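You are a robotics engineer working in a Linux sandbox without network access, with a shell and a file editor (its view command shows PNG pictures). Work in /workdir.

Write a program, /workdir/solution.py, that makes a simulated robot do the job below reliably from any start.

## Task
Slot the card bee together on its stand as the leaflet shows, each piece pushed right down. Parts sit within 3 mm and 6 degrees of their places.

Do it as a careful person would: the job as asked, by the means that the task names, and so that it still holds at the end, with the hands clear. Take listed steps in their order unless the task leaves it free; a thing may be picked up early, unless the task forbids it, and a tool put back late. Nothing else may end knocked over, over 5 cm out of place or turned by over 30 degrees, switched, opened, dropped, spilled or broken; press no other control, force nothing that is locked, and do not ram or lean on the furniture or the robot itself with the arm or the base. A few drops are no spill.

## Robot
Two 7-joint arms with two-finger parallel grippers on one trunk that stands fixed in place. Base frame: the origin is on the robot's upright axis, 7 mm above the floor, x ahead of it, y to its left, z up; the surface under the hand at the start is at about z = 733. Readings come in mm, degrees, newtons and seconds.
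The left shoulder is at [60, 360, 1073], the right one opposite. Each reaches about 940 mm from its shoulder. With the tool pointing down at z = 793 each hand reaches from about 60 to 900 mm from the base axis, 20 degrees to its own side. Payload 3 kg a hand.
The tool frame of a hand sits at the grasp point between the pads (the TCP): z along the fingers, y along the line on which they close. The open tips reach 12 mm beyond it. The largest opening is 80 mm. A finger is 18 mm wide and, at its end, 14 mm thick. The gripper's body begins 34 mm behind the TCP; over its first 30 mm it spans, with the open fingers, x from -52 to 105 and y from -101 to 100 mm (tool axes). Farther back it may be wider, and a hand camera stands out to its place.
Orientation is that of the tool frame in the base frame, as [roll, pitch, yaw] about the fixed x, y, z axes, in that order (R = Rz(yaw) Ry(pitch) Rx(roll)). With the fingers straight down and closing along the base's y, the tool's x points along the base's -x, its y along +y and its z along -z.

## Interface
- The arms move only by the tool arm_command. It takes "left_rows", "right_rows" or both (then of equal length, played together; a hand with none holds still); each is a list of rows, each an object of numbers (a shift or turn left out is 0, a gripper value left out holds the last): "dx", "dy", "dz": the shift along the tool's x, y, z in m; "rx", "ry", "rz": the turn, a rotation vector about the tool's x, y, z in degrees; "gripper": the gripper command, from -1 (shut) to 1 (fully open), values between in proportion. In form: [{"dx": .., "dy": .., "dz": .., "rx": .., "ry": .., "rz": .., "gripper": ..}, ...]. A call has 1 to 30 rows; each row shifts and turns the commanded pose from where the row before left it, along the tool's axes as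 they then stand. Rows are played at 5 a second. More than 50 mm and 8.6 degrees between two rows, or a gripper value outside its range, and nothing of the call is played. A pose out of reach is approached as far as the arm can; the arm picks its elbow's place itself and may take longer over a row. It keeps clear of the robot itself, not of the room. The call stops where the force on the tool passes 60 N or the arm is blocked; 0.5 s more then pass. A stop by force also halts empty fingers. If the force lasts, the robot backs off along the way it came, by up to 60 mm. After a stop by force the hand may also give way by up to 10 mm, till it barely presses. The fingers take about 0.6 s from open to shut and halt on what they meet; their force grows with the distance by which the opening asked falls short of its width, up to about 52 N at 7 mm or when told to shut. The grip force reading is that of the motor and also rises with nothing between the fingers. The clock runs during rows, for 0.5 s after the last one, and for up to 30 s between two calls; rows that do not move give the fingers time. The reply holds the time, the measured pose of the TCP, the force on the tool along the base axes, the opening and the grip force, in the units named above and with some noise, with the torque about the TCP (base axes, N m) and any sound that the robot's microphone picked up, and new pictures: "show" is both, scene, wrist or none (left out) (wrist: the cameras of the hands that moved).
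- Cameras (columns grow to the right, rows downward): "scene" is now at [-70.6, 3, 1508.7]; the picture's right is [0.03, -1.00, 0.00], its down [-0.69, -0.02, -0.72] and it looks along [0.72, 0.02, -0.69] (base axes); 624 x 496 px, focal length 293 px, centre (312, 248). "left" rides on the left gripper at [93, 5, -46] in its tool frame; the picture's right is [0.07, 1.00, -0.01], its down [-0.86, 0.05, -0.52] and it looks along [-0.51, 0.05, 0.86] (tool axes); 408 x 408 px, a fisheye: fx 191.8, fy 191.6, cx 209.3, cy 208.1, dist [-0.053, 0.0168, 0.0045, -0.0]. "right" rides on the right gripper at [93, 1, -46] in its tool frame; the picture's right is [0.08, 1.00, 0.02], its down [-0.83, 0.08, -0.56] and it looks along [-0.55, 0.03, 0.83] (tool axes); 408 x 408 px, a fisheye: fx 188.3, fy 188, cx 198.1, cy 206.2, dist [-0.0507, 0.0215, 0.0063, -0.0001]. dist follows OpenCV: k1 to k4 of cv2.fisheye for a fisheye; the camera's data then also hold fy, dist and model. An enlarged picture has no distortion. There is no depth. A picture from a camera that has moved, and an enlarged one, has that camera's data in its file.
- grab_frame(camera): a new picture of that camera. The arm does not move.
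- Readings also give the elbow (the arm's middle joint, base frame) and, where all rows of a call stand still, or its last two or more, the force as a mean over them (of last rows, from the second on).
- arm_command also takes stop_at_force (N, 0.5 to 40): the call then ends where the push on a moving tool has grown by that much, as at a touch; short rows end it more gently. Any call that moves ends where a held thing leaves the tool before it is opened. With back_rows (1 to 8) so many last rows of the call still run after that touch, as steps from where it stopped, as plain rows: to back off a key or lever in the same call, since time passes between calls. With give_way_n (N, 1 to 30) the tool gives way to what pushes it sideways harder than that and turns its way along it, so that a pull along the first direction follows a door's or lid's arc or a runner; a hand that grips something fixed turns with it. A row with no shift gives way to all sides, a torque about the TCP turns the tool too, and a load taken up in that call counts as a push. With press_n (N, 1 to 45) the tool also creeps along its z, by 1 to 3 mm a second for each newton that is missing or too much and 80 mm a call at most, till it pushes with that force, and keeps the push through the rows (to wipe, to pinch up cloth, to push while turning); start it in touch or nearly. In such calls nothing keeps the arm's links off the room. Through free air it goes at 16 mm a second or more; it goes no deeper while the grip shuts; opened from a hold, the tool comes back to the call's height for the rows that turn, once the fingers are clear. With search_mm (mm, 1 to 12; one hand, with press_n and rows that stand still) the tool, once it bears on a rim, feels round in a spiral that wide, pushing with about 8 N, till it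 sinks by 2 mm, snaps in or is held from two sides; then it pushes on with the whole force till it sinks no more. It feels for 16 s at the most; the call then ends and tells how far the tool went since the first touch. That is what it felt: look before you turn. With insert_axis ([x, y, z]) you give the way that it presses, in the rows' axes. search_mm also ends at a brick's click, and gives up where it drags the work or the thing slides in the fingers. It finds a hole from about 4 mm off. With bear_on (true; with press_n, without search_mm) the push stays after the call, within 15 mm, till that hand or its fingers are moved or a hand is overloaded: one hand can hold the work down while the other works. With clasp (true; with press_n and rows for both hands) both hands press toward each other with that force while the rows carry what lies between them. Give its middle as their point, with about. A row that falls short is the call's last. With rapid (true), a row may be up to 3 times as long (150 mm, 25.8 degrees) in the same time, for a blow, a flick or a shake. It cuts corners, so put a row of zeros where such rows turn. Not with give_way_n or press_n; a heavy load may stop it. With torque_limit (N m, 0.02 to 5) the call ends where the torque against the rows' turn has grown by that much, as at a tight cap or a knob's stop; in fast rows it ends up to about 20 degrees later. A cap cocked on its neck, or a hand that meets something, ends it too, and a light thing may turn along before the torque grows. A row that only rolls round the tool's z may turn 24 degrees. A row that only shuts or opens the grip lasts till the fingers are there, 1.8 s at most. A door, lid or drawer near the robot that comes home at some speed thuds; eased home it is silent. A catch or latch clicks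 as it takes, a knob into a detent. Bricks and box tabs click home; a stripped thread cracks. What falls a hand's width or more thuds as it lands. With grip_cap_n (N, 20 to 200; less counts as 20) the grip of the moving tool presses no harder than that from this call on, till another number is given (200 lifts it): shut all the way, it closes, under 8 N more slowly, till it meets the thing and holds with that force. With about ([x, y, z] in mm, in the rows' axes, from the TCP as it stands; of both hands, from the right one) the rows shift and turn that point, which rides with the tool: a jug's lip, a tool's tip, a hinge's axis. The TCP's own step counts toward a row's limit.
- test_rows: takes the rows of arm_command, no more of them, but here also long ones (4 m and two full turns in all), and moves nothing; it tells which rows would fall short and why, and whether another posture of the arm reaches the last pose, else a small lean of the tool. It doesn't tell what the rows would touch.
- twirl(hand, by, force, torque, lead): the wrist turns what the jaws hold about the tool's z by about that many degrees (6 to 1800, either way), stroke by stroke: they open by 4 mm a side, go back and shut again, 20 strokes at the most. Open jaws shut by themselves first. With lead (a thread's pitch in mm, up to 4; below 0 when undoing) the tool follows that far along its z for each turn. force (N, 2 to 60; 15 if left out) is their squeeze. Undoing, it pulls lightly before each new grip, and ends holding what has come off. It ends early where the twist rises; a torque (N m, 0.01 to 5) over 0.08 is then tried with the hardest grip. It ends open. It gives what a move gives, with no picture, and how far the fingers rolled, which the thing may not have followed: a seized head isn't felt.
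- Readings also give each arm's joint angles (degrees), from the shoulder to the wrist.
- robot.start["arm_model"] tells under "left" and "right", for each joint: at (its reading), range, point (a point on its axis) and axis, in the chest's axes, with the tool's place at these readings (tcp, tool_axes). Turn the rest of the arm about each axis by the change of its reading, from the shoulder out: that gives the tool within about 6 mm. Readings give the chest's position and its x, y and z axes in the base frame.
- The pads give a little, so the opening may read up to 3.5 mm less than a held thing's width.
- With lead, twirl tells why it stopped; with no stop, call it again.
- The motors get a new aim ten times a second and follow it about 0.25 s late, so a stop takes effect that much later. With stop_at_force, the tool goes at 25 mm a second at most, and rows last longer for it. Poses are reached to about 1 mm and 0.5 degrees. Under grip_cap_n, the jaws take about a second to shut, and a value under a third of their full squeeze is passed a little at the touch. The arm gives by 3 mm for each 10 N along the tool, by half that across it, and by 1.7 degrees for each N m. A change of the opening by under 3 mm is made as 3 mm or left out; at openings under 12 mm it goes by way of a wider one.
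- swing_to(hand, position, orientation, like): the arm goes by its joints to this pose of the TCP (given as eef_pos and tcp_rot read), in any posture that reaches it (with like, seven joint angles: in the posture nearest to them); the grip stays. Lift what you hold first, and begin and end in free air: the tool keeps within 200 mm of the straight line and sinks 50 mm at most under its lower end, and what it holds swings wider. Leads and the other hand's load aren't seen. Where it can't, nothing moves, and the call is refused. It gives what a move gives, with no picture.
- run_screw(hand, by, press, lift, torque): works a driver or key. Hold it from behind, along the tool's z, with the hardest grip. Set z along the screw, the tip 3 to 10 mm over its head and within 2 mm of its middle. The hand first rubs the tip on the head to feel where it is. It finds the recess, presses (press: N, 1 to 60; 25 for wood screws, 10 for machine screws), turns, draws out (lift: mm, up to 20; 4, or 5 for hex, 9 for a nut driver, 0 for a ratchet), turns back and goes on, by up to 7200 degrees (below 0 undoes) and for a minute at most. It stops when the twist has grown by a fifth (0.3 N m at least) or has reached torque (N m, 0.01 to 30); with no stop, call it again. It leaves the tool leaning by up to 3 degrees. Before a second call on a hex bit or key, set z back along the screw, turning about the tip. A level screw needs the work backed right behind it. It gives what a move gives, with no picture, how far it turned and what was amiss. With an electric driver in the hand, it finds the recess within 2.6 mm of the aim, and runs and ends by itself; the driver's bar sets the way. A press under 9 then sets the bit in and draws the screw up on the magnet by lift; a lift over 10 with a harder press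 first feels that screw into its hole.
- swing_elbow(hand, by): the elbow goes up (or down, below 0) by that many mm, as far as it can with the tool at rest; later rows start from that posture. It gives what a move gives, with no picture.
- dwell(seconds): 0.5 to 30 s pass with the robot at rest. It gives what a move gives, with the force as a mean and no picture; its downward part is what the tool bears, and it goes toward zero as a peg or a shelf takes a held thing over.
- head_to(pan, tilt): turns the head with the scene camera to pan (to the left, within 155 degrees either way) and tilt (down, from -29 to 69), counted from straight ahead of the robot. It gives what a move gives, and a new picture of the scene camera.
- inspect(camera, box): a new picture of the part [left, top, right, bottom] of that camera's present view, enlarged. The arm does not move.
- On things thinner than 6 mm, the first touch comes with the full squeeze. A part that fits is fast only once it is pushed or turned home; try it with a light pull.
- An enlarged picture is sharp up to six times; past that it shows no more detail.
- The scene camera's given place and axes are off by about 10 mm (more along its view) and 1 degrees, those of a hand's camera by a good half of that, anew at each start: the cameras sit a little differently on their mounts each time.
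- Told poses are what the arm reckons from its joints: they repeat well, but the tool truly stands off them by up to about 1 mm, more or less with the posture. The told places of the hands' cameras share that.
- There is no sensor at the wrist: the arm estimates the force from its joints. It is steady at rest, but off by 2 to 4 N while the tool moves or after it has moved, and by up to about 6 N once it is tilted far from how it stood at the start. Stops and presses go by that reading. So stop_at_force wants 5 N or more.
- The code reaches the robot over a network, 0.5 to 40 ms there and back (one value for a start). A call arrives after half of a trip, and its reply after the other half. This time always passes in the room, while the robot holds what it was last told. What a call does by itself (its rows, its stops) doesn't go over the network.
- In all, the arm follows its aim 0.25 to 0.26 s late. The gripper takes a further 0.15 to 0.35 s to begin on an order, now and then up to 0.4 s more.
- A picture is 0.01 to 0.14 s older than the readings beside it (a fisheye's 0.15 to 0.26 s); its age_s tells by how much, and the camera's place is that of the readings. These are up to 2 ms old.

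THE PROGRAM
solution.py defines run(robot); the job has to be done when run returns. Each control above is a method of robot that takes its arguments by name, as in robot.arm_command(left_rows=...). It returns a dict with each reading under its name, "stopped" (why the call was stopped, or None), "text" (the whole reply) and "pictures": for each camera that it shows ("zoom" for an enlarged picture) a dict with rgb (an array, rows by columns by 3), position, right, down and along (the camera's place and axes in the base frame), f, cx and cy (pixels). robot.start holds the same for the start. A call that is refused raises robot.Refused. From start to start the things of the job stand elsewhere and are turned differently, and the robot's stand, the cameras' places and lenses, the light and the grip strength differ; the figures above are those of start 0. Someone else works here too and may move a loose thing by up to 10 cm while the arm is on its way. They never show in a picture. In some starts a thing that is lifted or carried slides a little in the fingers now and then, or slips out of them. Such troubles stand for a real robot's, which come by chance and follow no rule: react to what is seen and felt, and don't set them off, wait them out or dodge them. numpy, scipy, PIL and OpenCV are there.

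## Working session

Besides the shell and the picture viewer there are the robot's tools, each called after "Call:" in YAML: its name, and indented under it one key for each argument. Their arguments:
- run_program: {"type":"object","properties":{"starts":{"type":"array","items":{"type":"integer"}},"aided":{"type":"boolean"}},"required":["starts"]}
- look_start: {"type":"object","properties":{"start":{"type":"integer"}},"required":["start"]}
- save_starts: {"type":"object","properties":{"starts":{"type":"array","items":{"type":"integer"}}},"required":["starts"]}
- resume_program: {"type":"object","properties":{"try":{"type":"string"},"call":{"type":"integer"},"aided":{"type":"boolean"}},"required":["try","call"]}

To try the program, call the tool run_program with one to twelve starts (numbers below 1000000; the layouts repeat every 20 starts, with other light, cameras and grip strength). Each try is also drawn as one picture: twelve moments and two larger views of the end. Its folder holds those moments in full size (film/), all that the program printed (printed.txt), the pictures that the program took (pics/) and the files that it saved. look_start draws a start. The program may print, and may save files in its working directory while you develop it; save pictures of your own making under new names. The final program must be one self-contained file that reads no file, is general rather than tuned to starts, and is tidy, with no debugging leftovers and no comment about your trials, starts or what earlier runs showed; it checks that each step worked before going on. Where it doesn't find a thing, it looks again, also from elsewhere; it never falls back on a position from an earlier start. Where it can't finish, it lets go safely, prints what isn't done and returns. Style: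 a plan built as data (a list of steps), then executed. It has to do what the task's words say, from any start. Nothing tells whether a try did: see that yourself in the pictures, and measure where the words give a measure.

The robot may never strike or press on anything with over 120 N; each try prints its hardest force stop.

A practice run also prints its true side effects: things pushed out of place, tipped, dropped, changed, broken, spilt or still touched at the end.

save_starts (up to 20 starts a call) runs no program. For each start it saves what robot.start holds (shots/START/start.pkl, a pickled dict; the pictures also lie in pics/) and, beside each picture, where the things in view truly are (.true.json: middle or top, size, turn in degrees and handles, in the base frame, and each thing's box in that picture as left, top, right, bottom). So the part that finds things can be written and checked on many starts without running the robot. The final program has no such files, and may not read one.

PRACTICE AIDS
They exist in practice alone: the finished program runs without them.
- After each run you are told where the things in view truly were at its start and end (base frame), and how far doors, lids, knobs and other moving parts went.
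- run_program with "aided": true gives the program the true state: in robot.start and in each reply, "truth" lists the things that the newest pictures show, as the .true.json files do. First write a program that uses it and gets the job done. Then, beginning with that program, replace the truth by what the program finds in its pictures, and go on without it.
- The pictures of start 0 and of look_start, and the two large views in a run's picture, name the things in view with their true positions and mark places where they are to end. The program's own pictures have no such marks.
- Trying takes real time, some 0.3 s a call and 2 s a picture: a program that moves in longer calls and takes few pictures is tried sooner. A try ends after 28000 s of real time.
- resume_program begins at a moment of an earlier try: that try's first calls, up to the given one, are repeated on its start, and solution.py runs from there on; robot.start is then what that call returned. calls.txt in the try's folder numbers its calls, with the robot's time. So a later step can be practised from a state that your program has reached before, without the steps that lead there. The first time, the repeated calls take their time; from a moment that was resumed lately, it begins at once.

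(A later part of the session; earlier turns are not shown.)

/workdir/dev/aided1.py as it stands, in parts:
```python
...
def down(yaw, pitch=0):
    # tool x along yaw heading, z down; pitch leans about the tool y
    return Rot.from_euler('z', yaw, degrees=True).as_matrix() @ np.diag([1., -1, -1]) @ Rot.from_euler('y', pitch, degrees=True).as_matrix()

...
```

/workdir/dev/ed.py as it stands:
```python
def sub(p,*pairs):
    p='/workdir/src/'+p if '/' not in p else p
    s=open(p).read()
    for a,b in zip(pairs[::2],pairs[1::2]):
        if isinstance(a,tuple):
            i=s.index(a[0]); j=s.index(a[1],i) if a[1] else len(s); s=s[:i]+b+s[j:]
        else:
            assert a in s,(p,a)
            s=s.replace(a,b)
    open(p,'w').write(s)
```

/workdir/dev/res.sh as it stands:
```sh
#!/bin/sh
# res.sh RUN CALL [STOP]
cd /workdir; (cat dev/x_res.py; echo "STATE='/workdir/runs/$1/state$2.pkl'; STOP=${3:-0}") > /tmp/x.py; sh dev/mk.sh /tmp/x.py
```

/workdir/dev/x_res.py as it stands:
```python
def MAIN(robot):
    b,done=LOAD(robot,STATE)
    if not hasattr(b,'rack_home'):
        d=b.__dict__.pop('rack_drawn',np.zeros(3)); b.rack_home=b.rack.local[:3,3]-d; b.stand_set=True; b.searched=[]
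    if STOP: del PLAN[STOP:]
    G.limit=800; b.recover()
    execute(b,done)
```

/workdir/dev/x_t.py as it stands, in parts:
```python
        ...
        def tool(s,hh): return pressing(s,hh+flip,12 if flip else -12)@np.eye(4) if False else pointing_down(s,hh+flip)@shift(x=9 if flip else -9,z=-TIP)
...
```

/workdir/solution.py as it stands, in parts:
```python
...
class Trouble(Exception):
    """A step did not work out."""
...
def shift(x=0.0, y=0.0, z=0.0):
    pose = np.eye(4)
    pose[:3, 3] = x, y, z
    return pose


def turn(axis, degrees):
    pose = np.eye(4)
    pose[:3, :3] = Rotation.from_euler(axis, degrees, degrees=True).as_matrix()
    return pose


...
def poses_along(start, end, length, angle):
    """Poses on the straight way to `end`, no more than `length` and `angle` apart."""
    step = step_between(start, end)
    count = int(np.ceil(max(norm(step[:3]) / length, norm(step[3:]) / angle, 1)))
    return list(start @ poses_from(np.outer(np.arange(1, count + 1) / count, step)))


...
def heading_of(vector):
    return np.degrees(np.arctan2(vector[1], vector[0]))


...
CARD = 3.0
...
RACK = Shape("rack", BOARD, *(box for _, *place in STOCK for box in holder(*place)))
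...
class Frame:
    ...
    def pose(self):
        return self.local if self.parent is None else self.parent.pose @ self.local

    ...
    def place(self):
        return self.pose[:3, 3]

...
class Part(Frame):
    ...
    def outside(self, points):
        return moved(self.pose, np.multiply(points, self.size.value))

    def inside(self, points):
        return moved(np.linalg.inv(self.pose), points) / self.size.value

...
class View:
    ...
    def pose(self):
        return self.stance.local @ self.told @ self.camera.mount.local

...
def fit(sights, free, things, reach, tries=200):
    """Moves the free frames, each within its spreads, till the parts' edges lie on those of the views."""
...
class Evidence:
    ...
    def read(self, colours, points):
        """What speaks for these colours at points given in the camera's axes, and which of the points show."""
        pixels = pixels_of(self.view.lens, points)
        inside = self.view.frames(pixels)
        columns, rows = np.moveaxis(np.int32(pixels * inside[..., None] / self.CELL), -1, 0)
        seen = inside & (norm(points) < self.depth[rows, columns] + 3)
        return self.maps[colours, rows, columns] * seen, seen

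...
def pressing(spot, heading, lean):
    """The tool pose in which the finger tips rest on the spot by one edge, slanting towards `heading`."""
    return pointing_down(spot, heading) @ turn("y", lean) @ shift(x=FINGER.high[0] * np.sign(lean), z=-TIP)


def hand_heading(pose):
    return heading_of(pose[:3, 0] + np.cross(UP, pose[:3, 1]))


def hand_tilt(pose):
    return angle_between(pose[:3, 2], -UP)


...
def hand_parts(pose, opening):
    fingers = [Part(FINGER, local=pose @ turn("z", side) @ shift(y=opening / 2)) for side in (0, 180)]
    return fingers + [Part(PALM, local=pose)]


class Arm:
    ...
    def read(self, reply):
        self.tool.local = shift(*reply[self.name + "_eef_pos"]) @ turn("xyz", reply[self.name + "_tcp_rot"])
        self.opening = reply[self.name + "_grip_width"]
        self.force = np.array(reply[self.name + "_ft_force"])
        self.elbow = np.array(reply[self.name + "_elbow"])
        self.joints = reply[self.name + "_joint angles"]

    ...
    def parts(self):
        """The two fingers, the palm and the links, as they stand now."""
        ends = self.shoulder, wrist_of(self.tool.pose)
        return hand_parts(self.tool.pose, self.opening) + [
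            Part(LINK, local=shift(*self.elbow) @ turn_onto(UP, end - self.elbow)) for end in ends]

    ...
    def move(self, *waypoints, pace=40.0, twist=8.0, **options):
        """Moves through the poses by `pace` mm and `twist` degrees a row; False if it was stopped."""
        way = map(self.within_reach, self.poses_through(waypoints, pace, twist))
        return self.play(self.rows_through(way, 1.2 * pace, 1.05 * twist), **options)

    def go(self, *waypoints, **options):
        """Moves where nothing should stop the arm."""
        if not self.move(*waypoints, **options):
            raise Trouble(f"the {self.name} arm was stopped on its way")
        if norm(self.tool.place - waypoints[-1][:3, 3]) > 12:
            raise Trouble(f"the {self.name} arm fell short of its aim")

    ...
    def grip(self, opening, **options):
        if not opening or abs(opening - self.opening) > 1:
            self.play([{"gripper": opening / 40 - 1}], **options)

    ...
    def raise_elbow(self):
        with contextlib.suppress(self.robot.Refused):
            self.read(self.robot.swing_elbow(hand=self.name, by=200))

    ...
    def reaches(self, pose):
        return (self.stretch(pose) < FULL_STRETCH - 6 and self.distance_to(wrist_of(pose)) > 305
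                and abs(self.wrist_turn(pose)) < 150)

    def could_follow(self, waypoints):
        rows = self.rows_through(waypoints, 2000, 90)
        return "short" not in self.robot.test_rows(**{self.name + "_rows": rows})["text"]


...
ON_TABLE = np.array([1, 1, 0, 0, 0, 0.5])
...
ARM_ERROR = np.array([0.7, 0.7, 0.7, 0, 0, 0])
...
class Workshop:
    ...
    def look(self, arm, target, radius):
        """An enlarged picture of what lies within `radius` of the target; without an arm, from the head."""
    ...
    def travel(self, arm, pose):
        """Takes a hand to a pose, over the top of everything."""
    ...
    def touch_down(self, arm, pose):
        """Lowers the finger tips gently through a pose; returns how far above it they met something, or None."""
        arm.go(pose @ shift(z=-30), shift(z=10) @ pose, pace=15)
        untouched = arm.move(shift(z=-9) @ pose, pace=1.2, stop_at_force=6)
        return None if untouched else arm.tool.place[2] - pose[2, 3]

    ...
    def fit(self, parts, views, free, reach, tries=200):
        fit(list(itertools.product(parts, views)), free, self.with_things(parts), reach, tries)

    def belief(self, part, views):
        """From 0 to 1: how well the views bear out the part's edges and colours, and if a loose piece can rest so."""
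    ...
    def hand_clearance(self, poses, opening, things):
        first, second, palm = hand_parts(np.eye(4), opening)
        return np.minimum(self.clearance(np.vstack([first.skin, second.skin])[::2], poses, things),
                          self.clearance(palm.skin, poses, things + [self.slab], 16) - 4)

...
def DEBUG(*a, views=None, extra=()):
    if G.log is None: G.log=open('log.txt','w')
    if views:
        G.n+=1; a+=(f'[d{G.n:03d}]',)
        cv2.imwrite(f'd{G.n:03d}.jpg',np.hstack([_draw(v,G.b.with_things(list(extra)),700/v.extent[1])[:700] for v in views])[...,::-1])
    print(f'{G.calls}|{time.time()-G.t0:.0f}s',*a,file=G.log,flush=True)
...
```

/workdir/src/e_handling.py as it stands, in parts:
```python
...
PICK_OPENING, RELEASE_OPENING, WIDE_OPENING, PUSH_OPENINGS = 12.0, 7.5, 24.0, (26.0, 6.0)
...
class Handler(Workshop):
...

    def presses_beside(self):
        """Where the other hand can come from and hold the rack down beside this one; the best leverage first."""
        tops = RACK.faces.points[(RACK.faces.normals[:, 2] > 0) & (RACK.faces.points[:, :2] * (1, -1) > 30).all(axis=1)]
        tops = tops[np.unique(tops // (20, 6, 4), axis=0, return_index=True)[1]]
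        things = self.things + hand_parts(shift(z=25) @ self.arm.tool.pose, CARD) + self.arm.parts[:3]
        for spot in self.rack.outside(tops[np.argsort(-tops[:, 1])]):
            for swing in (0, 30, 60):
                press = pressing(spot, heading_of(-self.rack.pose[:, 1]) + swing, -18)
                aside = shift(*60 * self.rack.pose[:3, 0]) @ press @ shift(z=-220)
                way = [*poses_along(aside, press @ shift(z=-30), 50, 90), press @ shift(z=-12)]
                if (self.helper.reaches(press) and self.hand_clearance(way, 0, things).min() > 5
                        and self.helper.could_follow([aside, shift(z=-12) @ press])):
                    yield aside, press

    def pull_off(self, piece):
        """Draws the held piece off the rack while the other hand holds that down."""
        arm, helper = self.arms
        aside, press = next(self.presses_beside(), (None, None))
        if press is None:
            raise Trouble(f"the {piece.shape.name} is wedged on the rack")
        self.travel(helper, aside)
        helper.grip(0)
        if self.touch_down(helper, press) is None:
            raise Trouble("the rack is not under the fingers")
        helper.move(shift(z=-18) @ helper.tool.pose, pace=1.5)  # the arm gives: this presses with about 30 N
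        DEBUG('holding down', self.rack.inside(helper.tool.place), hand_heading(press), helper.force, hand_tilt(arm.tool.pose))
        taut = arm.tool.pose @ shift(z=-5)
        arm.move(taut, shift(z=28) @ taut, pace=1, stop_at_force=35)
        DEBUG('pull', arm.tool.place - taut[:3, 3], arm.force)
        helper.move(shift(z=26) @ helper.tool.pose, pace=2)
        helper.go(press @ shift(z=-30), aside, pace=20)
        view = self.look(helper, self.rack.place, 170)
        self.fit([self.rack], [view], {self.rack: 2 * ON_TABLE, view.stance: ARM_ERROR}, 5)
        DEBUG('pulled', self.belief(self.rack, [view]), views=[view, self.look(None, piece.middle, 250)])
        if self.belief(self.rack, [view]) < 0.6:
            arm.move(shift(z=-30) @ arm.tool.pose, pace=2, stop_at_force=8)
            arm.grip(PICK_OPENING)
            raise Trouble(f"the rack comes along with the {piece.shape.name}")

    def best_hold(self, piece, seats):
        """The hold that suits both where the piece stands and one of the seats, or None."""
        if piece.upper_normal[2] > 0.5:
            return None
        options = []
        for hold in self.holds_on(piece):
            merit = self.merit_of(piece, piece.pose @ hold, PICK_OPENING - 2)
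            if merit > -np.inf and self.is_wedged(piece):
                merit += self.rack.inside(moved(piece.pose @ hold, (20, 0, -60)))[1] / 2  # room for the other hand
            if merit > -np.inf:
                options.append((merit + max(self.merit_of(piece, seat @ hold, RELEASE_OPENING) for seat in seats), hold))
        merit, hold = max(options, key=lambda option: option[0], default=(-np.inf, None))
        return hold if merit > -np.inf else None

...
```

```bash
cd /workdir && cut -c1-200 runs/043_start415/log.txt | grep -E "pull|holding|!|seated"; cat src/b_vision.py
```

```text
18|22s   ! arm_command {} right hand out of reach, approached as far as the arm can: row 10 (row 10: the arm would meet the other arm; short by 14.0 mm and 0.0 degrees) right joints allow a turn about
21|25s   ! arm_command {} right hand out of reach, approached as far as the arm can: row 3 (row 3: the arm would meet the other arm; short by 6.0 mm and 0.0 degrees) right joints allow a turn about th
22|26s   ! arm_command {} right hand out of reach, approached as far as the arm can: row 1 (row 1: the arm would meet the other arm; short by 18.0 mm and 0.0 degrees) right joints allow a turn about t
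24|27s   ! arm_command {} right hand out of reach, approached as far as the arm can: row 2 (row 2: the arm would meet the other arm; short by 15.0 mm and 0.0 degrees) right joints allow a turn about t
26|28s   ! arm_command {} right hand out of reach, approached as far as the arm can: row 6 (row 6: the arm would meet the other arm; short by 6.0 mm and 0.0 degrees) right joints allow a turn about th
27|29s   ! arm_command {} right hand out of reach, approached as far as the arm can: row 1 (row 1: the arm would meet the other arm; short by 19.0 mm and 0.0 degrees) right joints allow a turn about t
91|108s   ! arm_command {'stop_at_force': 6} right joints allow a turn about the tool's z of: [110.0, -260.0] stopped in row 13 (right hand): the force on the tool changed by as much as was asked; the
92|117s holding down [101.  -22.8  22.3] -162.09411342688938 [-8.5 -8.6 28.2] 25.001684234862996
94|141s   ! arm_command {'stop_at_force': 35} left joints allow a turn about the tool's z of: [70.0, -280.0] stopped in row 2 (right hand): the force on the tool passed its limit at 92 N (the readings
94|141s pull [ 0.8  0.2 29.9] [ 1.9 -0.5  1.4]
99|178s pulled 0.85676914 [d007]


# ---------------------------------------------------------------------------- what is where

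class Frame:
    """A pose that rides on another frame, or stands in the base frame."""

    def __init__(self, parent=None, local=None):
        self.parent = parent
        self.local = np.eye(4) if local is None else local

    @property
    def pose(self):
        return self.local if self.parent is None else self.parent.pose @ self.local

    @property
    def place(self):
        return self.pose[:3, 3]

    def put(self, pose, parent):
        self.parent = parent
        self.local = pose if parent is None else np.linalg.inv(parent.pose) @ pose

    def rides_on(self, frame):
        return self is frame or (self.parent is not None and self.parent.rides_on(frame))


class Size:
    """The factor by which things are larger than their shapes."""

    value = 1.0


class Part(Frame):
    """A thing in the room."""

    def __init__(self, shape, size=Size, parent=None, local=None):
        super().__init__(parent, local)
        self.shape, self.size = shape, size

    def outside(self, points):
        return moved(self.pose, np.multiply(points, self.size.value))

    def inside(self, points):
        return moved(np.linalg.inv(self.pose), points) / self.size.value

    def distance(self, points):
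        return self.shape.distance(self.inside(points)) * self.size.value

    def hit(self, eye, points):
        return self.shape.hit(self.inside(eye), self.inside(points))

    @property
    def middle(self):
        return self.outside(self.shape.middle)

    @property
    def skin(self):
        return self.outside(self.shape.skin)

    @property
    def upper_normal(self):
        """The normal of a card's upper face."""
        normal = self.pose[:3, 1]
        return normal if normal[2] >= 0 else -normal


# ---------------------------------------------------------------------------- pictures

# Each colour, in the light and in the shade, as logarithms measured against the table: red to green,
# green to blue, brightness; then how widely each of the three varies.
PALETTE = {
    TABLE: [((0.00, 0.00, -0.10), (0.019, 0.032, 0.30))],
    WOOD: [((0.31, 0.25, -0.40), (0.065, 0.13, 0.32)), ((0.29, 0.27, -0.90), (0.08, 0.13, 0.35))],
    GREEN: [((-0.45, 0.50, -0.75), (0.20, 0.16, 0.48))],
    YELLOW: [((0.30, 1.35, -0.45), (0.08, 0.45, 0.35)), ((0.32, 0.92, -1.20), (0.08, 0.26, 0.40))],
    BLACK: [((0.11, -0.03, -1.55), (0.06, 0.08, 0.33)), ((0.17, 0.09, -1.95), (0.08, 0.15, 0.30))],
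    RED: [((1.05, 0.12, -1.50), (0.26, 0.34, 0.42))],
    WHITE: [((0.08, -0.055, -0.05), (0.038, 0.048, 0.28)), ((0.06, -0.045, -0.55), (0.04, 0.05, 0.22))],
    RIM: [((0.14, 0.02, -0.60), (0.06, 0.08, 0.55))],
}


def sample(image, pixels):
    """The image's values at these places (last axis: column, row); zero outside it."""
    flat = np.float32(pixels).reshape(-1, 2)
    padded = np.resize(flat, (len(flat) // 1024 + 1, 1024, 2))
    values = cv2.remap(image, padded, None, cv2.INTER_LINEAR)
    return values.reshape((-1,) + image.shape[2:])[:len(flat)].reshape(pixels.shape[:-1] + image.shape[2:])


def pixels_of(lens, local):
    """Where points, given in a camera's axes, show in its picture."""
    if lens.get("model") == "fisheye":
        angle = np.arctan2(norm(local[..., :2]), local[..., 2])
        flat = unit(local[..., :2]) * (angle * np.polyval([*lens["dist"][::-1], 1], angle ** 2))[..., None]
    else:
        flat = local[..., :2] / np.maximum(local[..., 2:], 1.0)
    return flat * (lens["f"], lens.get("fy", lens["f"])) + (lens["cx"], lens["cy"])


def camera_pose(picture):
    pose = shift(*picture["position"])
    pose[:3, :3] = Rotation.from_matrix(np.c_[picture["right"], picture["down"], picture["along"]]).as_matrix()
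    return pose


class Camera:
    """What is learnt about one camera: how it sits on its mount, and how the table looks to it."""

    tint_range = (0.2, 0.25, 0.7)

    def __init__(self):
        self.mount = Frame()
        self.table_tint = np.array([-0.06, 0.12, 5.0])


class View:
    """One picture, with the hands as they stood; `stance` is the error of the arm that held the camera."""

    def __init__(self, picture, camera, hands, things, table_points):
        self.lens, self.camera, self.hands, self.stance = picture, camera, hands, Frame()
        self.told = camera_pose(picture)
        self.image = cv2.GaussianBlur(np.float32(picture["rgb"]), (0, 0), 0.7) + 8
        self.extent = np.array(self.image.shape[1::-1])
        self.colours = self.classify(table_points[self.shows(table_points, things + hands)])

    @property
    def pose(self):
        return self.stance.local @ self.told @ self.camera.mount.local

    @property
    def eye(self):
        return self.pose[:3, 3]

    def pixels(self, points):
        return pixels_of(self.lens, moved(np.linalg.inv(self.pose), points))

    def frames(self, pixels):
        return ((pixels > 3) & (pixels < self.extent - 4)).all(axis=-1)

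    def shows(self, points, things):
        """Which of the points are in the picture and behind none of the things."""
        seen = self.frames(self.pixels(points))
        for thing in things:
            seen[seen] = thing.hit(self.eye, points[seen]) == 1
        return seen

    def classify(self, bare_points):
        """For each colour, a map of how likely each pixel has it; the bare table sets the balance."""
        red, green, blue = cv2.split(np.log(self.image))
        tints = cv2.merge([red - green, green - blue, green])
        bare = sample(tints, self.pixels(bare_points))
        bare = bare[(np.abs(bare - self.camera.table_tint) < self.camera.tint_range).all(axis=1)]
        if len(bare) > 15:
            crowding = (np.abs(bare[:, None, :2] - bare[::len(bare) // 200 + 1, :2]) < 0.02).all(axis=2).sum(axis=1)
            self.camera.table_tint = np.median(bare[crowding >= np.median(crowding)], axis=0)
        tints -= np.float32(self.camera.table_tint)
        odds = np.array([sum((1 + (((tints - mean) / spread) ** 2).sum(axis=-1) / 6) ** -4.5 / spread.prod()
                             for mean, spread in np.float32(shades)) for shades in PALETTE.values()])
        chances = odds / (odds[:RIM].sum(axis=0) + 1e-4)
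        chances[RIM] = odds[RIM] / (odds[[RIM, WOOD, GREEN, YELLOW, RED]].sum(axis=0) + 0.2 * odds[TABLE] + 1e-4)
        return chances

    def colour_at(self, colours, pixels):
        """How well the pixels suit the colours that are expected there, with the benefit of the doubt."""
        cells = np.clip(np.rint(pixels).astype(int), 0, self.extent - 1)
        return np.sqrt(self.colours[colours, cells[..., 1], cells[..., 0]])


# ---------------------------------------------------------------------------- fitting outlines

# Edge points of a part in one view: the pixels by which each moves across its edge per mm of each
# base axis, and the offsets and strengths of the picture's edges nearby.
Matches = namedtuple("Matches", "part view points gains offsets strengths")


def match_edges(part, view, things, reach):
    """Looks for the picture's edges within `reach` mm of the part's visible edges."""
    edges, axes = part.shape.edges, part.pose[:3, :3]
    points, normals = part.outside(edges.points), edges.normals @ axes.T
    keep = (unit(view.eye - points) * normals).sum(axis=1) > 0.2
    keep[keep] = view.shows(points[keep] + 0.3 * normals[keep], things)
    points, normals, colours = points[keep], normals[keep], edges.colours[keep]
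    inward = edges.inward[keep] @ axes.T
    pixels = view.pixels(points)
    slopes = (view.pixels(points[:, None] + 0.01 * np.eye(3)) - pixels[:, None]) / 0.01
    along = unit(np.einsum("nij,ni->nj", slopes, np.cross(normals, inward)))
    across = along[:, ::-1] * (1, -1)
    across *= -np.sign(np.einsum("nij,ni,nj->n", slopes, inward, across))[:, None]
    gains = np.einsum("nij,nj->ni", slopes, across)

    half = int(np.clip(reach * norm(gains).max(initial=0), 5, 70)) + 3
    steps = np.arange(-half, half + 1.0)
    lines = pixels[:, None] + steps[:, None] * across[:, None]
    profile = sum(sample(view.image, lines + side * along[:, None]) for side in (-1.5, 0, 1.5)) / 3
    contrast = norm(profile[:, 2:] - profile[:, :-2]) * view.frames(lines[:, 1:-1])
    before, peak, after = contrast[:, :-2], contrast[:, 1:-1], contrast[:, 2:]
    strengths = ((peak > before) & (peak >= after)) * peak ** 2 / (peak ** 2 + (3 + 0.05 * norm(profile[:, 2:-2])) ** 2)
    offsets = steps[2:-2] + np.clip((after - before) / (2 * (2 * peak - before - after) + 1e-9), -0.5, 0.5)
    own = view.colour_at(colours[:, None], lines)
    strengths *= 0.15 + 0.85 * own[:, :-4] * (1 - 0.5 * own[:, 4:])
    best = np.argsort(-strengths, axis=1)[:, :5]
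    return Matches(part, view, points, gains,
                   np.take_along_axis(offsets, best, 1), np.take_along_axis(strengths, best, 1))


def leverage(found, frame):
    """How far the matched points move across their edges for each shift and turn of the frame."""
    if isinstance(frame, Size):
        return (found.gains * (found.points - found.part.place)).sum(1, keepdims=True) * (found.part.size is frame)
    sign, pose = float(found.part.rides_on(frame)), frame.pose
    if frame is found.view.camera.mount:
        sign, pose = -1.0, found.view.pose
    elif frame is found.view.stance:
        sign = -1.0
    arms = np.radians(np.cross(found.points - pose[:3, 3], found.gains))
    return sign * np.hstack([found.gains @ pose[:3, :3], arms @ pose[:3, :3]])


def best_change(levers, offsets, strengths, done, starts):
    """The change, in units of its spread, that lays most model edges on picture edges."""
    levers, offsets, strengths = np.float32(levers), np.float32(offsets), np.float32(strengths)

    def weigh(changes, blur):
        misses = offsets - (np.float32(changes) @ levers.T)[..., None]
        weights = strengths * np.exp(-np.minimum(0.5 * (misses / blur) ** 2, 20))
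        total = weights.sum(axis=-1) + 0.1
        merit = 0.3 * np.log(total).sum(axis=-1) - 0.5 * ((changes + done) ** 2).sum(axis=-1)
        return merit, 1 - 0.1 / total, (weights * misses).sum(axis=-1) / total

    changes = starts
    widest = max(1.5, np.abs(offsets).max(initial=0) / 4)
    for blur, keep in ((8.0, 24), (4.0, 20), (2.5, 14), (1.5, 8), (0.8, 4)):
        if blur > widest:
            continue
        changes = changes[np.argsort(-weigh(changes, blur)[0])[:keep]]
        for _ in range(4):
            _, trust, pull = weigh(changes, blur)
            stiffness = 0.3 / blur ** 2 * (levers.T * trust[:, None]) @ levers + np.eye(len(done))
            force = 0.3 / blur ** 2 * pull @ levers - changes - done
            changes = changes + np.linalg.solve(stiffness, force[..., None])[..., 0]
    return changes[np.argmax(weigh(changes, 0.8)[0])]


def fit(sights, free, things, reach, tries=200):
    """Moves the free frames, each within its spreads, till the parts' edges lie on those of the views."""
    free = {frame: np.atleast_1d(spread).astype(float) for frame, spread in free.items()}
    spreads = np.concatenate(list(free.values()))
    used = spreads > 0
    done = np.zeros(used.sum())
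    for starts, span in ((tries, reach), (1, 1.0)):
        found = [match_edges(part, view, things + view.hands, span) for part, view in sights]
        levers = np.vstack([np.hstack([leverage(one, frame) for frame in free]) for one in found]) * spreads
        guesses = np.random.default_rng(0).normal(size=(starts, len(done))) * np.linspace(0, 1.2, starts)[:, None]
        change = np.zeros(len(spreads))
        change[used] = best_change(levers[:, used], np.vstack([one.offsets for one in found]),
                                   np.vstack([one.strengths for one in found]), done, guesses)
        done += change[used]
        for frame, step in zip(free, np.split(change * spreads, np.cumsum([len(s) for s in free.values()]))):
            if isinstance(frame, Size):
                frame.value *= 1 + step[0]
            else:
                frame.local = frame.local @ poses_from(step)


def agreement(part, views, things):
    """The share of the part's visible edges that the views bear out; less where hardly any are visible."""
    found = [match_edges(part, view, things + view.hands, 0) for view in views]
    borne = np.concatenate([((np.abs(one.offsets) < np.maximum(1.3, 0.4 * norm(one.gains))[:, None])
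                             * np.minimum(one.strengths / 0.3, 1)).max(axis=1) for one in found])
    return borne.sum() / max(len(borne) + 5, 50 * (len(views) - 1))


def colour_share(part, views, things):
    """The share of the part's visible faces that has the right colour in the views."""
    faces = part.shape.faces
    points, normals = part.outside(faces.points), faces.normals @ part.pose[:3, :3].T
    right, total = 3.75, 5.0
    for view in views:
        weights = (unit(view.eye - points) * normals).sum(axis=1) - 0.25
        seen = weights > 0
        seen[seen] = view.shows(points[seen] + 0.3 * normals[seen], things + view.hands)
        right += weights[seen] @ (view.colour_at(faces.colours[seen], view.pixels(points[seen])) > 0.2)
        total += weights[seen].sum()
    return right / total


# ---------------------------------------------------------------------------- searching by colour

class Evidence:
    """What a view says for and against a part's colours at each pixel, given the other things."""

    CELL = 3

    def __init__(self, view, part, others):
        self.view = view
        lens, size, own = view.lens, view.extent // self.CELL, np.unique(part.shape.faces.colours)
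        chances = np.array([cv2.resize(chance, size, interpolation=cv2.INTER_AREA) for chance in view.colours])
        columns, rows = np.meshgrid(*((np.arange(count) + 0.5) * self.CELL - 0.5 for count in size))
        rays = unit(np.dstack([columns - lens["cx"], rows - lens["cy"], np.full(rows.shape, lens["f"])]))
        ends = moved(view.pose, 3000 * rays.reshape(-1, 3))
        self.depth, explained = np.full(rows.shape, 3000.0), np.zeros(chances.shape, bool)
        for thing in others + view.hands:
            depth = 3000 * thing.hit(view.eye, ends).reshape(rows.shape)
            self.depth = np.minimum(self.depth, depth)
            explained[np.unique(thing.shape.faces.colours)] |= depth < 3000
        votes = np.minimum(chances - 0.35, ~explained)
        any_own = votes[own].max(axis=0)
        self.maps = np.array([*(votes + any_own) / 2, any_own, -(chances * ~explained)[own].sum(axis=0)])

    def read(self, colours, points):
        """What speaks for these colours at points given in the camera's axes, and which of the points show."""
        pixels = pixels_of(self.view.lens, points)
        inside = self.view.frames(pixels)
        columns, rows = np.moveaxis(np.int32(pixels * inside[..., None] / self.CELL), -1, 0)
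        seen = inside & (norm(points) < self.depth[rows, columns] + 3)
        return self.maps[colours, rows, columns] * seen, seen

    def score(self, probes, poses, strictness):
        """For each pose, how much of the part shows in the right colour, less what shows in a wrong one."""
        local = np.float32(np.linalg.inv(self.view.pose) @ poses)
        points = swept(local, np.float32(probes.points))
        facing = np.abs((np.float32(probes.normals) @ local[:, :3, :3].transpose(0, 2, 1) * unit(points)).sum(axis=-1))
        votes = self.read(probes.colours, points)[0]
        return (np.minimum(votes, strictness * votes) * facing).mean(axis=1)


def traces_in(evidence, grid):
    """For each point of a grid, how well the views agree on the part's colours there."""
    votes, seen = zip(*(one.read(OWN, moved(np.linalg.inv(one.view.pose), grid)) for one in evidence))
    return np.maximum(np.sum(votes, axis=0) / (np.sum(seen, axis=0) + 1), 0) ** 2


def probes_of(part):
    probes = part.shape.probes()
    order = np.random.default_rng(0).permutation(len(probes.points))
    return chosen(probes._replace(points=probes.points * part.size.value), order)


def ranked(poses, probes, evidence, strictness=1):
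    """The poses, those first that suit the colours best; of very many, only the better ones."""
    for count, keep in ((60, len(poses) // 12), (400, len(poses)))[len(poses) < 2500:]:
        scores = sum(one.score(chosen(probes, slice(count)), poses, strictness) for one in evidence)
        poses = poses[np.argsort(-scores)[:keep]]
    return poses


def apart(poses, traits, gap, keep):
    """The first few poses whose traits, a set of points for each, lie at least `gap` apart."""
    kept = []
    while len(poses) and len(kept) < keep:
        kept.append(poses[0])
        far = norm(traits - traits[0]).mean(axis=1) > gap
        poses, traits = poses[far], traits[far]
    return np.array(kept)


def search(part, evidence, guesses, spread, count=3):
    """The poses near the guesses, best first and apart from each other, that suit the colours best."""
    random, probes, centre = np.random.default_rng(0), probes_of(part), shift(*part.shape.middle * part.size.value)

    def best(poses, gap, keep):
        poses = ranked(poses, probes, evidence)
        return apart(poses, swept(poses, probes.points[:12]), gap, keep)

    poses = best(guesses, 12, 6 * count)
    for share in np.geomspace(1.2, 0.15, 9):
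        steps = poses_from(random.normal(size=(60, 6)) * np.multiply(spread, share) * (np.arange(60) > 0)[:, None])
        poses = (poses[:, None] @ centre @ steps @ np.linalg.inv(centre)).reshape(-1, 4, 4)
        poses = best(poses, 5 + 5 * share, max(count, round(5 * count * share)))
    return poses[:count]


def shortlist(card, evidence, guesses, count):
    """Guesses in different planes at which a card lies wholly within its colours, which may go on beyond it."""
    probes = probes_of(card)
    poses = ranked(guesses, chosen(probes, probes.colours != FOREIGN), evidence, 7)
    planes = 30 * poses[:, :3, 1, None] * poses[:, None, :3, 1]
    return apart(poses, np.hstack([swept(poses, [card.shape.middle]), planes]), 4.5, count)
```

```bash
cd /workdir && grep -E "^(18|21|22|24|26|27)\||straighten" runs/043_start415/log.txt | sed 's/right hand out of reach, approached as far as the arm can//; s/right joints allow a turn about the tool.s z of//' | cut -c1-300; grep -E "^(15|16)\|" runs/042_start415/log.txt | sed 's/right hand out of reach, approached as far as the arm can//; s/right joints allow a turn about the tool.s z of//' | cut -c1-300; ls runs/043_start415/state*; cat dev/replay.py
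```

```text
18|22s   ! arm_command {} : row 10 (row 10: the arm would meet the other arm; short by 14.0 mm and 0.0 degrees) : [20.0, 0.0] [621.2, 159.6, 863.3] [-1.1, -0.7, -0.2] 0.0 [180.0, 18.2, -162.1] [32.9, 46.7, 13.1, 85.6, -29.5, 34.8, 45.1]
18|22s TROUBLE the right arm fell short of its aim
18|22s ===== feelers onto the head (recover)
21|25s   ! arm_command {} : row 3 (row 3: the arm would meet the other arm; short by 6.0 mm and 0.0 degrees) : [0.0, 0.0] [617.9, 158.5, 874.2] [-1.5, -1.3, -0.1] 0.0 [180.0, 18.2, -162.1] [32.7, 45.0, 13.4, 86.9, -29.3, 35.1, 45.0]
22|26s   ! arm_command {} : row 1 (row 1: the arm would meet the other arm; short by 18.0 mm and 0.0 degrees) : [0.0, 0.0] [617.4, 158.1, 875.4] [-1.4, -1.4, 0.2] 0.0 [180.0, 18.2, -162.1] [32.6, 44.8, 13.4, 87.1, -29.3, 35.2, 45.0]
24|27s   ! arm_command {} : row 2 (row 2: the arm would meet the other arm; short by 15.0 mm and 0.0 degrees) : [10.0, -40.0] [617.1, 158.1, 925.7] [0.1, -1.7, 0.7] 0.0 [180.0, 18.2, -162.1] [31.8, 40.3, 14.9, 87.3, -27.2, 39.5, 43.0]
24|27s TROUBLE the right arm did not get to its aim
24|27s ===== feelers onto the head (recover)
26|28s   ! arm_command {} : row 6 (row 6: the arm would meet the other arm; short by 6.0 mm and 0.0 degrees) : [0.0, 0.0] [609.2, 155.0, 951.9] [-2.2, -1.5, 0.8] 0.0 [180.0, 18.2, -162.1] [23.3, 38.7, 25.9, 88.6, -34.8, 43.4, 47.0]
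27|29s   ! arm_command {} : row 1 (row 1: the arm would meet the other arm; short by 19.0 mm and 0.0 degrees) : [0.0, 0.0] [609.1, 155.1, 951.8] [-2.2, -1.6, 1.0] 0.0 [180.0, 18.2, -162.1] [23.3, 38.7, 25.9, 88.6, -34.8, 43.4, 47.0]
64|64s straighten left [-37.0, 20.3, 52.2, 115.4, -19.8, 53.2, -24.9] [11.9, 13.0, 0.3, 115.7, 0.0, 51.3, -37.8]
15|18s   ! arm_command {} : row 15 (row 15: the arm would meet the other arm; short by 6.0 mm and 1.0 degrees) : [10.0, -20.0] [588.0, 132.7, 971.0] [-2.2, -1.3, 0.3] 80.1 [-179.5, 18.0, -161.2] [28.7, 30.1, 17.7, 97.3, -26.0, 40.1, 42.2]
16|21s   ! arm_command {} : row 1 (row 1: the arm would meet the other arm; short by 8.0 mm and 1.0 degrees) : [0.0, -20.0] [586.9, 133.7, 970.9] [-1.6, -1.2, 0.1] 80.1 [-179.5, 17.9, -161.2] [28.8, 30.1, 17.7, 97.3, -26.1, 40.1, 42.3]
runs/043_start415/state101.pkl
runs/043_start415/state18.pkl
runs/043_start415/state2.pkl
runs/043_start415/state24.pkl
runs/043_start415/state68.pkl
"""offline: kinematic fake robot that hands out a run's zoom pictures in order"""
import sys, glob, json, pickle, os
sys.path.insert(0,'/workdir')
import solution as S
from solution import *
class Fake:
    class Refused(Exception): pass
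    def __init__(s, run, first=0, arms=None):
        n=int(run.split('start')[1].split('_')[0]); s.dir=f'/workdir/runs/{run}/pics'
        f=f'/workdir/shots/{n}/start.pkl'
        s.start=pickle.load(open(f if os.path.exists(f) else f'/workdir/runs/{run}/start.pkl','rb'))
        s.r={k:v for k,v in s.start.items() if k!='pictures'}
        s.T={h:shift(*s.r[h+'_eef_pos'])@turn('xyz',s.r[h+'_tcp_rot']) for h in ('left','right')}
        s.seek(first)
    def seek(s,first):
        n=sum('inspect' in l for l in open(s.dir+'/../calls.txt').readlines()[:max(first-1,0)])
        s.files=sorted(glob.glob(s.dir+'/*_zoom.png'),key=lambda f:int(os.path.basename(f).split('_')[0]))[n:]
    def pic(s,f):
        d=json.load(open(f[:-3]+'json')); d['rgb']=cv2.imread(f)[...,::-1].copy(); return d
    def reply(s,**k):
        for h,T in s.T.items():
            s.r[h+'_eef_pos']=T[:3,3].tolist(); s.r[h+'_tcp_rot']=Rotation.from_matrix(T[:3,:3]).as_euler('xyz',degrees=True).tolist()
        return dict(s.r,stopped=None,text='',**k)
    def arm_command(s,**k):
        for h in s.T:
            for r in k.get(h+'_rows',[]):
                s.T[h]=s.T[h]@poses_from([r.get(a,0)*m for a,m in zip(('dx','dy','dz','rx','ry','rz'),(1000,1000,1000,1,1,1))])
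                if 'gripper' in r: s.r[h+'_grip_width']=max(2.5,(r['gripper']+1)*40)
        return s.reply()
    def test_rows(s,**k): return s.reply()
    def head_to(s,**k): return s.reply(pictures={'scene':s.pic(sorted(glob.glob(s.dir+'/*_scene.png'))[1])})
    def inspect(s,**k): return s.reply(pictures={'zoom':s.pic(s.files.pop(0))})
def state(run,call):
    f=Fake(run,call+1); S.G.robot=S.Spy(f); S.G.calls=call
    class U(S._U):
        def find_class(s,m,n):
            return getattr(S,n) if hasattr(S,n) and not m.startswith(('numpy','itertools','builtins')) else super().find_class(m,n)
    b=Builder.__new__(Builder); b.__dict__.update(Builder(S.G.robot).__dict__); b.__dict__.update(U(open(f'/workdir/runs/{run}/state{call}.pkl','rb')).load()); S.G.b=b
    for a in b.arms: f.T[a.name]=a.tool.pose; f.r[a.name+'_grip_width']=a.opening; f.r[a.name+'_elbow']=a.elbow
    return b,f
os.makedirs('/workdir/tmp',exist_ok=True); os.chdir('/workdir/tmp'); S.G.log=sys.stdout
```

```bash
cd /workdir && python - <<'E'
import sys; sys.path.insert(0,'dev')
from ed import sub
sub('e_handling.py',
("    def presses_beside","        view = self.look(helper, self.rack.place, 170)"),
'''    def presses_beside(self):
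        """Poses in which the other hand can hold the rack down beside this one, the best leverage first."""
        tops = RACK.faces.points[(RACK.faces.normals[:, 2] > 0) & (RACK.faces.points[:, :2] * (1, -1) > 30).all(axis=1)]
        tops = tops[np.unique(tops // (20, 6, 4), axis=0, return_index=True)[1]]
        things = self.things + hand_parts(shift(z=25) @ self.arm.tool.pose, CARD) + self.arm.parts[:3]
        for spot in self.rack.outside(tops[np.argsort(-tops[:, 1])]):
            for swing in (0, 30, 60):
                press = pressing(spot, heading_of(-self.rack.pose[:, 1]) + swing, -18)
                way = [press @ shift(z=-back) for back in (220, 150, 100, 50, 12)]
                if (self.helper.reaches(press) and self.hand_clearance(way, 0, things).min() > 5
                        and self.helper.could_follow(way)):
                    yield press

    def rock_loose(self, piece):
        """Works the held piece upwards by rocking it under a light pull, so that it comes off without a jerk."""
        arm, start, resting = self.arm, self.arm.tool.pose, self.arm.force[2]
        pivot = piece.pose @ shift(z=piece.shape.low[2] / 2)
        rocked = [pivot @ turn("x", angle) @ np.linalg.inv(pivot) @ start for angle in (4, -4) * 4 + (0,)]
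        for _ in range(12):
            arm.move(shift(z=22) @ start, pace=1, stop_at_force=float(max(5, 11 + arm.force[2] - resting)))
            height = arm.tool.place[2] - start[2, 3]
            self.helper.read(self.robot.dwell(seconds=0.5))  # DEBUG
            DEBUG('pull', height, arm.force, self.helper.tool.place, self.helper.force)
            if height > 19:
                return
            arm.move(*shift(z=height) @ rocked, pace=4, twist=4.5)
            self.helper.read(self.robot.dwell(seconds=0.5))  # DEBUG
            DEBUG('pull rocked', arm.tool.place[2] - start[2, 3], arm.force, self.helper.tool.place, self.helper.force)

    def pull_off(self, piece):
        """Draws the held piece off the rack while the other hand holds that down."""
        arm, helper = self.arms
        arm.raise_elbow()
        DEBUG('pull elbow', arm.joints, arm.force)
        press = next(self.presses_beside(), None)
        if press is None:
            raise Trouble(f"the {piece.shape.name} is wedged on the rack")
        self.travel(helper, press @ shift(z=-220))
        helper.grip(0)
        if self.touch_down(helper, press) is None:
            raise Trouble("the rack is not under the fingers")
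        helper.move(shift(z=-18) @ helper.tool.pose, pace=1.5)  # the arm gives: this presses with about 30 N
        DEBUG('holding down', self.rack.inside(helper.tool.place), hand_heading(press), helper.force, hand_tilt(arm.tool.pose))
        self.rock_loose(piece)
        helper.move(shift(z=26) @ helper.tool.pose, pace=2)
        helper.go(press @ shift(z=-220), pace=20)
''')
E
sh dev/res.sh 039_start415 308 10 && sed -i 's/G.limit=800; b.recover()/G.limit=70/' solution.py
```

```text
(no output)
```

Call:
resume_program:
  try: "039_start415"
  call: 308

```text
start 415: the program ran to its end; ended at 546 s after 71 calls; force stops 0; side effects: bee feelers is still touched; picture: runs/044_start415/film.png
truly, at the start (base frame, mm): bee stand middle [677.0, -206.0, 752.0], turned -94.0 degrees; card bee body middle [778.0, 146.0, 787.0], turned -73.0 degrees; small black card disc middle [594.0, 182.0, 769.0], turned 108.0 degrees; yellow card disc middle [622.0, 111.0, 775.0], turned 111.0 degrees; large black card disc middle [608.0, 140.0, 779.0], turned 108.0 degrees; yellow card disc middle [650.0, 13.0, 775.0], turned 108.0 degrees; small black card disc middle [636.0, 56.0, 769.0], turned 108.0 degrees; card wing middle [691.0, 194.0, 784.0], turned -72.0 degrees; card wing middle [718.0, 114.0, 784.0], turned -72.0 degrees; card feeler piece middle [744.0, -1.0, 775.0], turned 107.0 degrees; bee parts rack middle [685.0, 103.0, 748.0], turned -72.0 degrees
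truly, at the end (base frame, mm): bee stand middle [665.0, -320.0, 752.0], turned -52.0 degrees; card bee body middle [664.0, -319.0, 793.0], turned -52.0 degrees; small black card disc middle [642.0, -292.0, 812.0], turned 128.0 degrees; yellow card disc middle [657.0, -311.0, 813.0], turned 129.0 degrees; large black card disc middle [672.0, -329.0, 813.0], turned 128.0 degrees; yellow card disc middle [687.0, -347.0, 813.0], turned -52.0 degrees; small black card disc middle [701.0, -366.0, 812.0], turned 128.0 degrees; card wing middle [594.0, -218.0, 785.0], turned 116.0 degrees; card wing middle [570.0, -168.0, 778.0], turned 91.0 degrees; card feeler piece middle [426.0, 562.0, 943.0], turned -90.0 degrees
feelers onto the head: the body is not where it should be
feelers onto the head: the stand was not found again
.limit: raise SystemError('call limit')
                        ^^^^^^^^^^^^^^^^^^^^^^^^^^^^^^^
SystemError: call limit
```

```bash
cd /workdir && cut -c1-160 runs/044_start415/log.txt | grep -v "'stop_at_force': [0-9.]*} left" | grep -E "pull|holding|!|seated"
```

```text
17|13s pull elbow [7.4, 60.7, 9.0, 62.6, 5.0, 78.6, -150.6] [ 2.4 -2.3 -0.4]
21|19s   ! arm_command {} right hand out of reach, approached as far as the arm can: row 14 (row 14: the arm would meet the other arm; short by 6.0 mm and 1.0 d
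22|21s   ! arm_command {} right hand out of reach, approached as far as the arm can: row 1 (row 1: the arm would meet the other arm; short by 8.0 mm and 1.0 deg
25|31s   ! arm_command {'stop_at_force': 6} right joints allow a turn about the tool's z of: [110.0, -260.0] stopped in row 12 (right hand): the force on the to
26|38s holding down [124.5 -21.9  22. ] -161.98573967858633 [-8.4 -8.5 29.6] 25.00018714283002
28|45s pull 0.599999999999909 [ 0.  -1.7  1.8] [661.4 140.5 758.5] [-0.5 -2.1 -0.2]
30|57s pull rocked 0.1999999999999318 [ 1.7 -1.3  1.3] [661.6 140.5 758.2] [-0.8 -1.2  0.3]
32|67s pull 11.099999999999909 [ 2.3 -0.6 -4.7] [663.  140.9 766.6] [-2.7 -3.2  1.7]
34|80s pull rocked 10.799999999999955 [ 4.  -0.5 -4.1] [662.7 141.1 766.5] [-1.8 -0.2  1.9]
36|89s pull 20.199999999999932 [  2.7  -2.3 -10.6] [663.3 141.7 770. ] [-2.7 -1.   6.8]
41|101s pulled 0.6780412 [d002]
```

```bash
cd /workdir && python - <<'E'
import sys; sys.path.insert(0,'dev')
from ed import sub
sub('e_handling.py',
("    def presses_beside","    def best_hold"),
'''    def presses_beside(self):
        """Where the other hand can come from and hold the rack down beside this one; the best leverage first."""
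        tops = RACK.faces.points[(RACK.faces.normals[:, 2] > 0) & (RACK.faces.points[:, :2] * (1, -1) > 30).all(axis=1)]
        tops = tops[np.unique(tops // (20, 6, 4), axis=0, return_index=True)[1]]
        things = self.things + hand_parts(shift(z=25) @ self.arm.tool.pose, CARD) + self.arm.parts[:3]
        for spot in self.rack.outside(tops[np.argsort(-tops[:, 1] - tops[:, 0] / 20)]):
            for swing in (0, 30, 60):
                press = pressing(spot, heading_of(-self.rack.pose[:, 1]) + swing, -18)
                aside = shift(*100 * self.rack.pose[:3, 0]) @ press @ shift(z=-220)
                way = [aside, *poses_along(aside, press @ shift(z=-30), 50, 90), press @ shift(z=-12)]
                if (self.helper.reaches(press) and self.hand_clearance(way, 0, things).min() > 5
                        and self.helper.could_follow(way)):
                    yield aside, press

    def rock_loose(self, piece):
        """Works the held piece upwards by rocking it under a light pull; False if it does not come off."""
        arm, start, resting = self.arm, self.arm.tool.pose, self.arm.force[2]
        pivot = piece.pose @ shift(z=piece.shape.low[2] / 2)
        rocked = [pivot @ turn("x", angle) @ np.linalg.inv(pivot) @ start for angle in (4, -4) * 3 + (0,)]
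        for wanted in np.linspace(12, 20, 20):
            height, pull = arm.tool.place[2] - start[2, 3], resting - arm.force[2]
            self.helper.read(self.robot.dwell(seconds=0.5))  # DEBUG
            DEBUG('pull', round(height, 1), round(pull, 1), arm.force, self.helper.tool.place, self.helper.force)
            if height > 18:
                return pull < 6
            arm.move(*shift(z=height + min(3, (wanted - pull) / 3)) @ rocked, pace=5, twist=4.5)
        return False

    def pull_off(self, piece):
        """Draws the held piece off the rack while the other hand holds that down."""
        arm, helper, start = self.arm, self.helper, self.arm.tool.pose
        aside, press = next(self.presses_beside(), (None, None))
        if press is None:
            raise Trouble(f"the {piece.shape.name} is wedged on the rack")
        self.travel(helper, aside)
        helper.grip(0)
        if self.touch_down(helper, press) is None:
            raise Trouble("the rack is not under the fingers")
        helper.move(shift(z=-18) @ helper.tool.pose, pace=1.5)  # the arm gives: this presses with about 30 N
        DEBUG('holding down', self.rack.inside(helper.tool.place), hand_heading(press), helper.force, hand_tilt(arm.tool.pose))
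        loose = self.rock_loose(piece)
        helper.move(shift(z=26) @ helper.tool.pose, pace=2)
        helper.move(press @ shift(z=-30), aside, pace=20)
        view = self.look(helper, self.rack.place, 170)
        self.fit([self.rack], [view], {self.rack: 2 * ON_TABLE, view.stance: ARM_ERROR}, 5)
        DEBUG('pulled', self.belief(self.rack, [view]), views=[view, self.look(None, piece.middle, 250)])
        if not loose or self.belief(self.rack, [view]) < 0.6:
            arm.move(start, pace=2, stop_at_force=8)
            arm.grip(PICK_OPENING)
            raise Trouble(f"the {piece.shape.name} does not come off the rack")

''')
E
sh dev/res.sh 039_start415 308 10 && sed -i 's/G.limit=800; b.recover()/G.limit=62/' solution.py
```

```text
(no output)
```

Call:
resume_program:
  try: "039_start415"
  call: 308

```text
start 415: the program ran to its end; ended at 544 s after 63 calls; force stops 0; side effects: none; picture: runs/045_start415/film.png
truly, at the start (base frame, mm): bee stand middle [677.0, -206.0, 752.0], turned -94.0 degrees; card bee body middle [778.0, 146.0, 787.0], turned -73.0 degrees; small black card disc middle [594.0, 182.0, 769.0], turned 108.0 degrees; yellow card disc middle [622.0, 111.0, 775.0], turned 111.0 degrees; large black card disc middle [608.0, 140.0, 779.0], turned 108.0 degrees; yellow card disc middle [650.0, 13.0, 775.0], turned 108.0 degrees; small black card disc middle [636.0, 56.0, 769.0], turned 108.0 degrees; card wing middle [691.0, 194.0, 784.0], turned -72.0 degrees; card wing middle [718.0, 114.0, 784.0], turned -72.0 degrees; card feeler piece middle [744.0, -1.0, 775.0], turned 107.0 degrees; bee parts rack middle [685.0, 103.0, 748.0], turned -72.0 degrees
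truly, at the end (base frame, mm): bee stand middle [561.0, -121.0, 752.0], turned -65.0 degrees; card bee body middle [560.0, -120.0, 793.0], turned -65.0 degrees; small black card disc middle [546.0, -89.0, 812.0], turned 114.0 degrees; yellow card disc middle [556.0, -110.0, 813.0], turned 115.0 degrees; large black card disc middle [566.0, -132.0, 813.0], turned 115.0 degrees; yellow card disc middle [576.0, -153.0, 813.0], turned -65.0 degrees; small black card disc middle [585.0, -175.0, 812.0], turned 115.0 degrees; card wing middle [655.0, 356.0, 784.0], turned -73.0 degrees; card wing middle [679.0, 276.0, 784.0], turned -73.0 degrees; card feeler piece middle [759.0, 167.0, 745.0], turned -62.0 degrees
feelers onto the head: the feeler piece does not come off the rack
.limit: raise SystemError('call limit')
                        ^^^^^^^^^^^^^^^^^^^^^^^^^^^^^^^
SystemError: call limit
```

```bash
cd /workdir && cut -c1-160 runs/045_start415/log.txt | grep -v "'stop_at_force': [0-9.]*} left" | grep -E "pull|holding|!|seated"
```

```text
19|30s   ! arm_command {'stop_at_force': 6} right joints allow a turn about the tool's z of: [110.0, -260.0] stopped in row 13 (right hand): the force on the to
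20|38s holding down [124.  -23.2  22.3] -162.00352036026035 [-8.  -8.9 31. ] 25.20166900058481
21|41s pull 0.0 0.0 [ 3.1 -2.9  1. ] [660.4 140.6 758.3] [-8. -9. 31.]
23|58s pull 1.2 3.5 [ 4.8  3.6 -2.5] [660.3 141.6 758.3] [-8.2 -7.1 30.7]
25|76s pull 2.7 9.4 [ 7.9  4.5 -8.4] [660.3 141.7 758.3] [-8.6 -7.8 31. ]
27|93s pull 4.0 6.7 [ 8.1  6.1 -5.7] [660.5 141.3 758.3] [-6.4 -6.1 30.2]
29|109s pull 5.8 9.4 [ 8.5  5.  -8.4] [660.6 141.1 758.3] [-6.6 -6.6 30.5]
31|127s pull 6.9 9.2 [ 5.4  4.8 -8.2] [660.8 141.  758.3] [-6.5 -6.6 30.3]
33|146s pull 8.5 9.1 [ 6.5  3.7 -8.1] [661.3 140.9 758.3] [-7.9 -9.  31.1]
35|163s pull 11.9 8.5 [ 2.2  3.7 -7.5] [662.4 140.8 758.5] [-3.1 -6.7 28.5]
37|179s pull 13.6 11.9 [  4.    4.2 -10.9] [663.2 140.6 758.3] [-3.6 -5.5 27.9]
39|194s pull 15.5 12.2 [  2.4   3.3 -11.2] [663.2 141.6 758.5] [-3.2 -4.3 26.1]
41|210s pull 16.7 9.7 [ 6.1  0.8 -8.7] [662.3 142.2 758.3] [-2.8 -2.7 25.6]
43|226s pull 17.1 14.7 [  4.7   2.6 -13.7] [661.6 142.8 758.3] [-4.8 -0.6 26.7]
45|241s pull 18.2 16.0 [  6.6   1.1 -15. ] [661.3 143.2 758.4] [-5.7 -0.8 26.1]
50|253s pulled 0.8402888 [d002]
```

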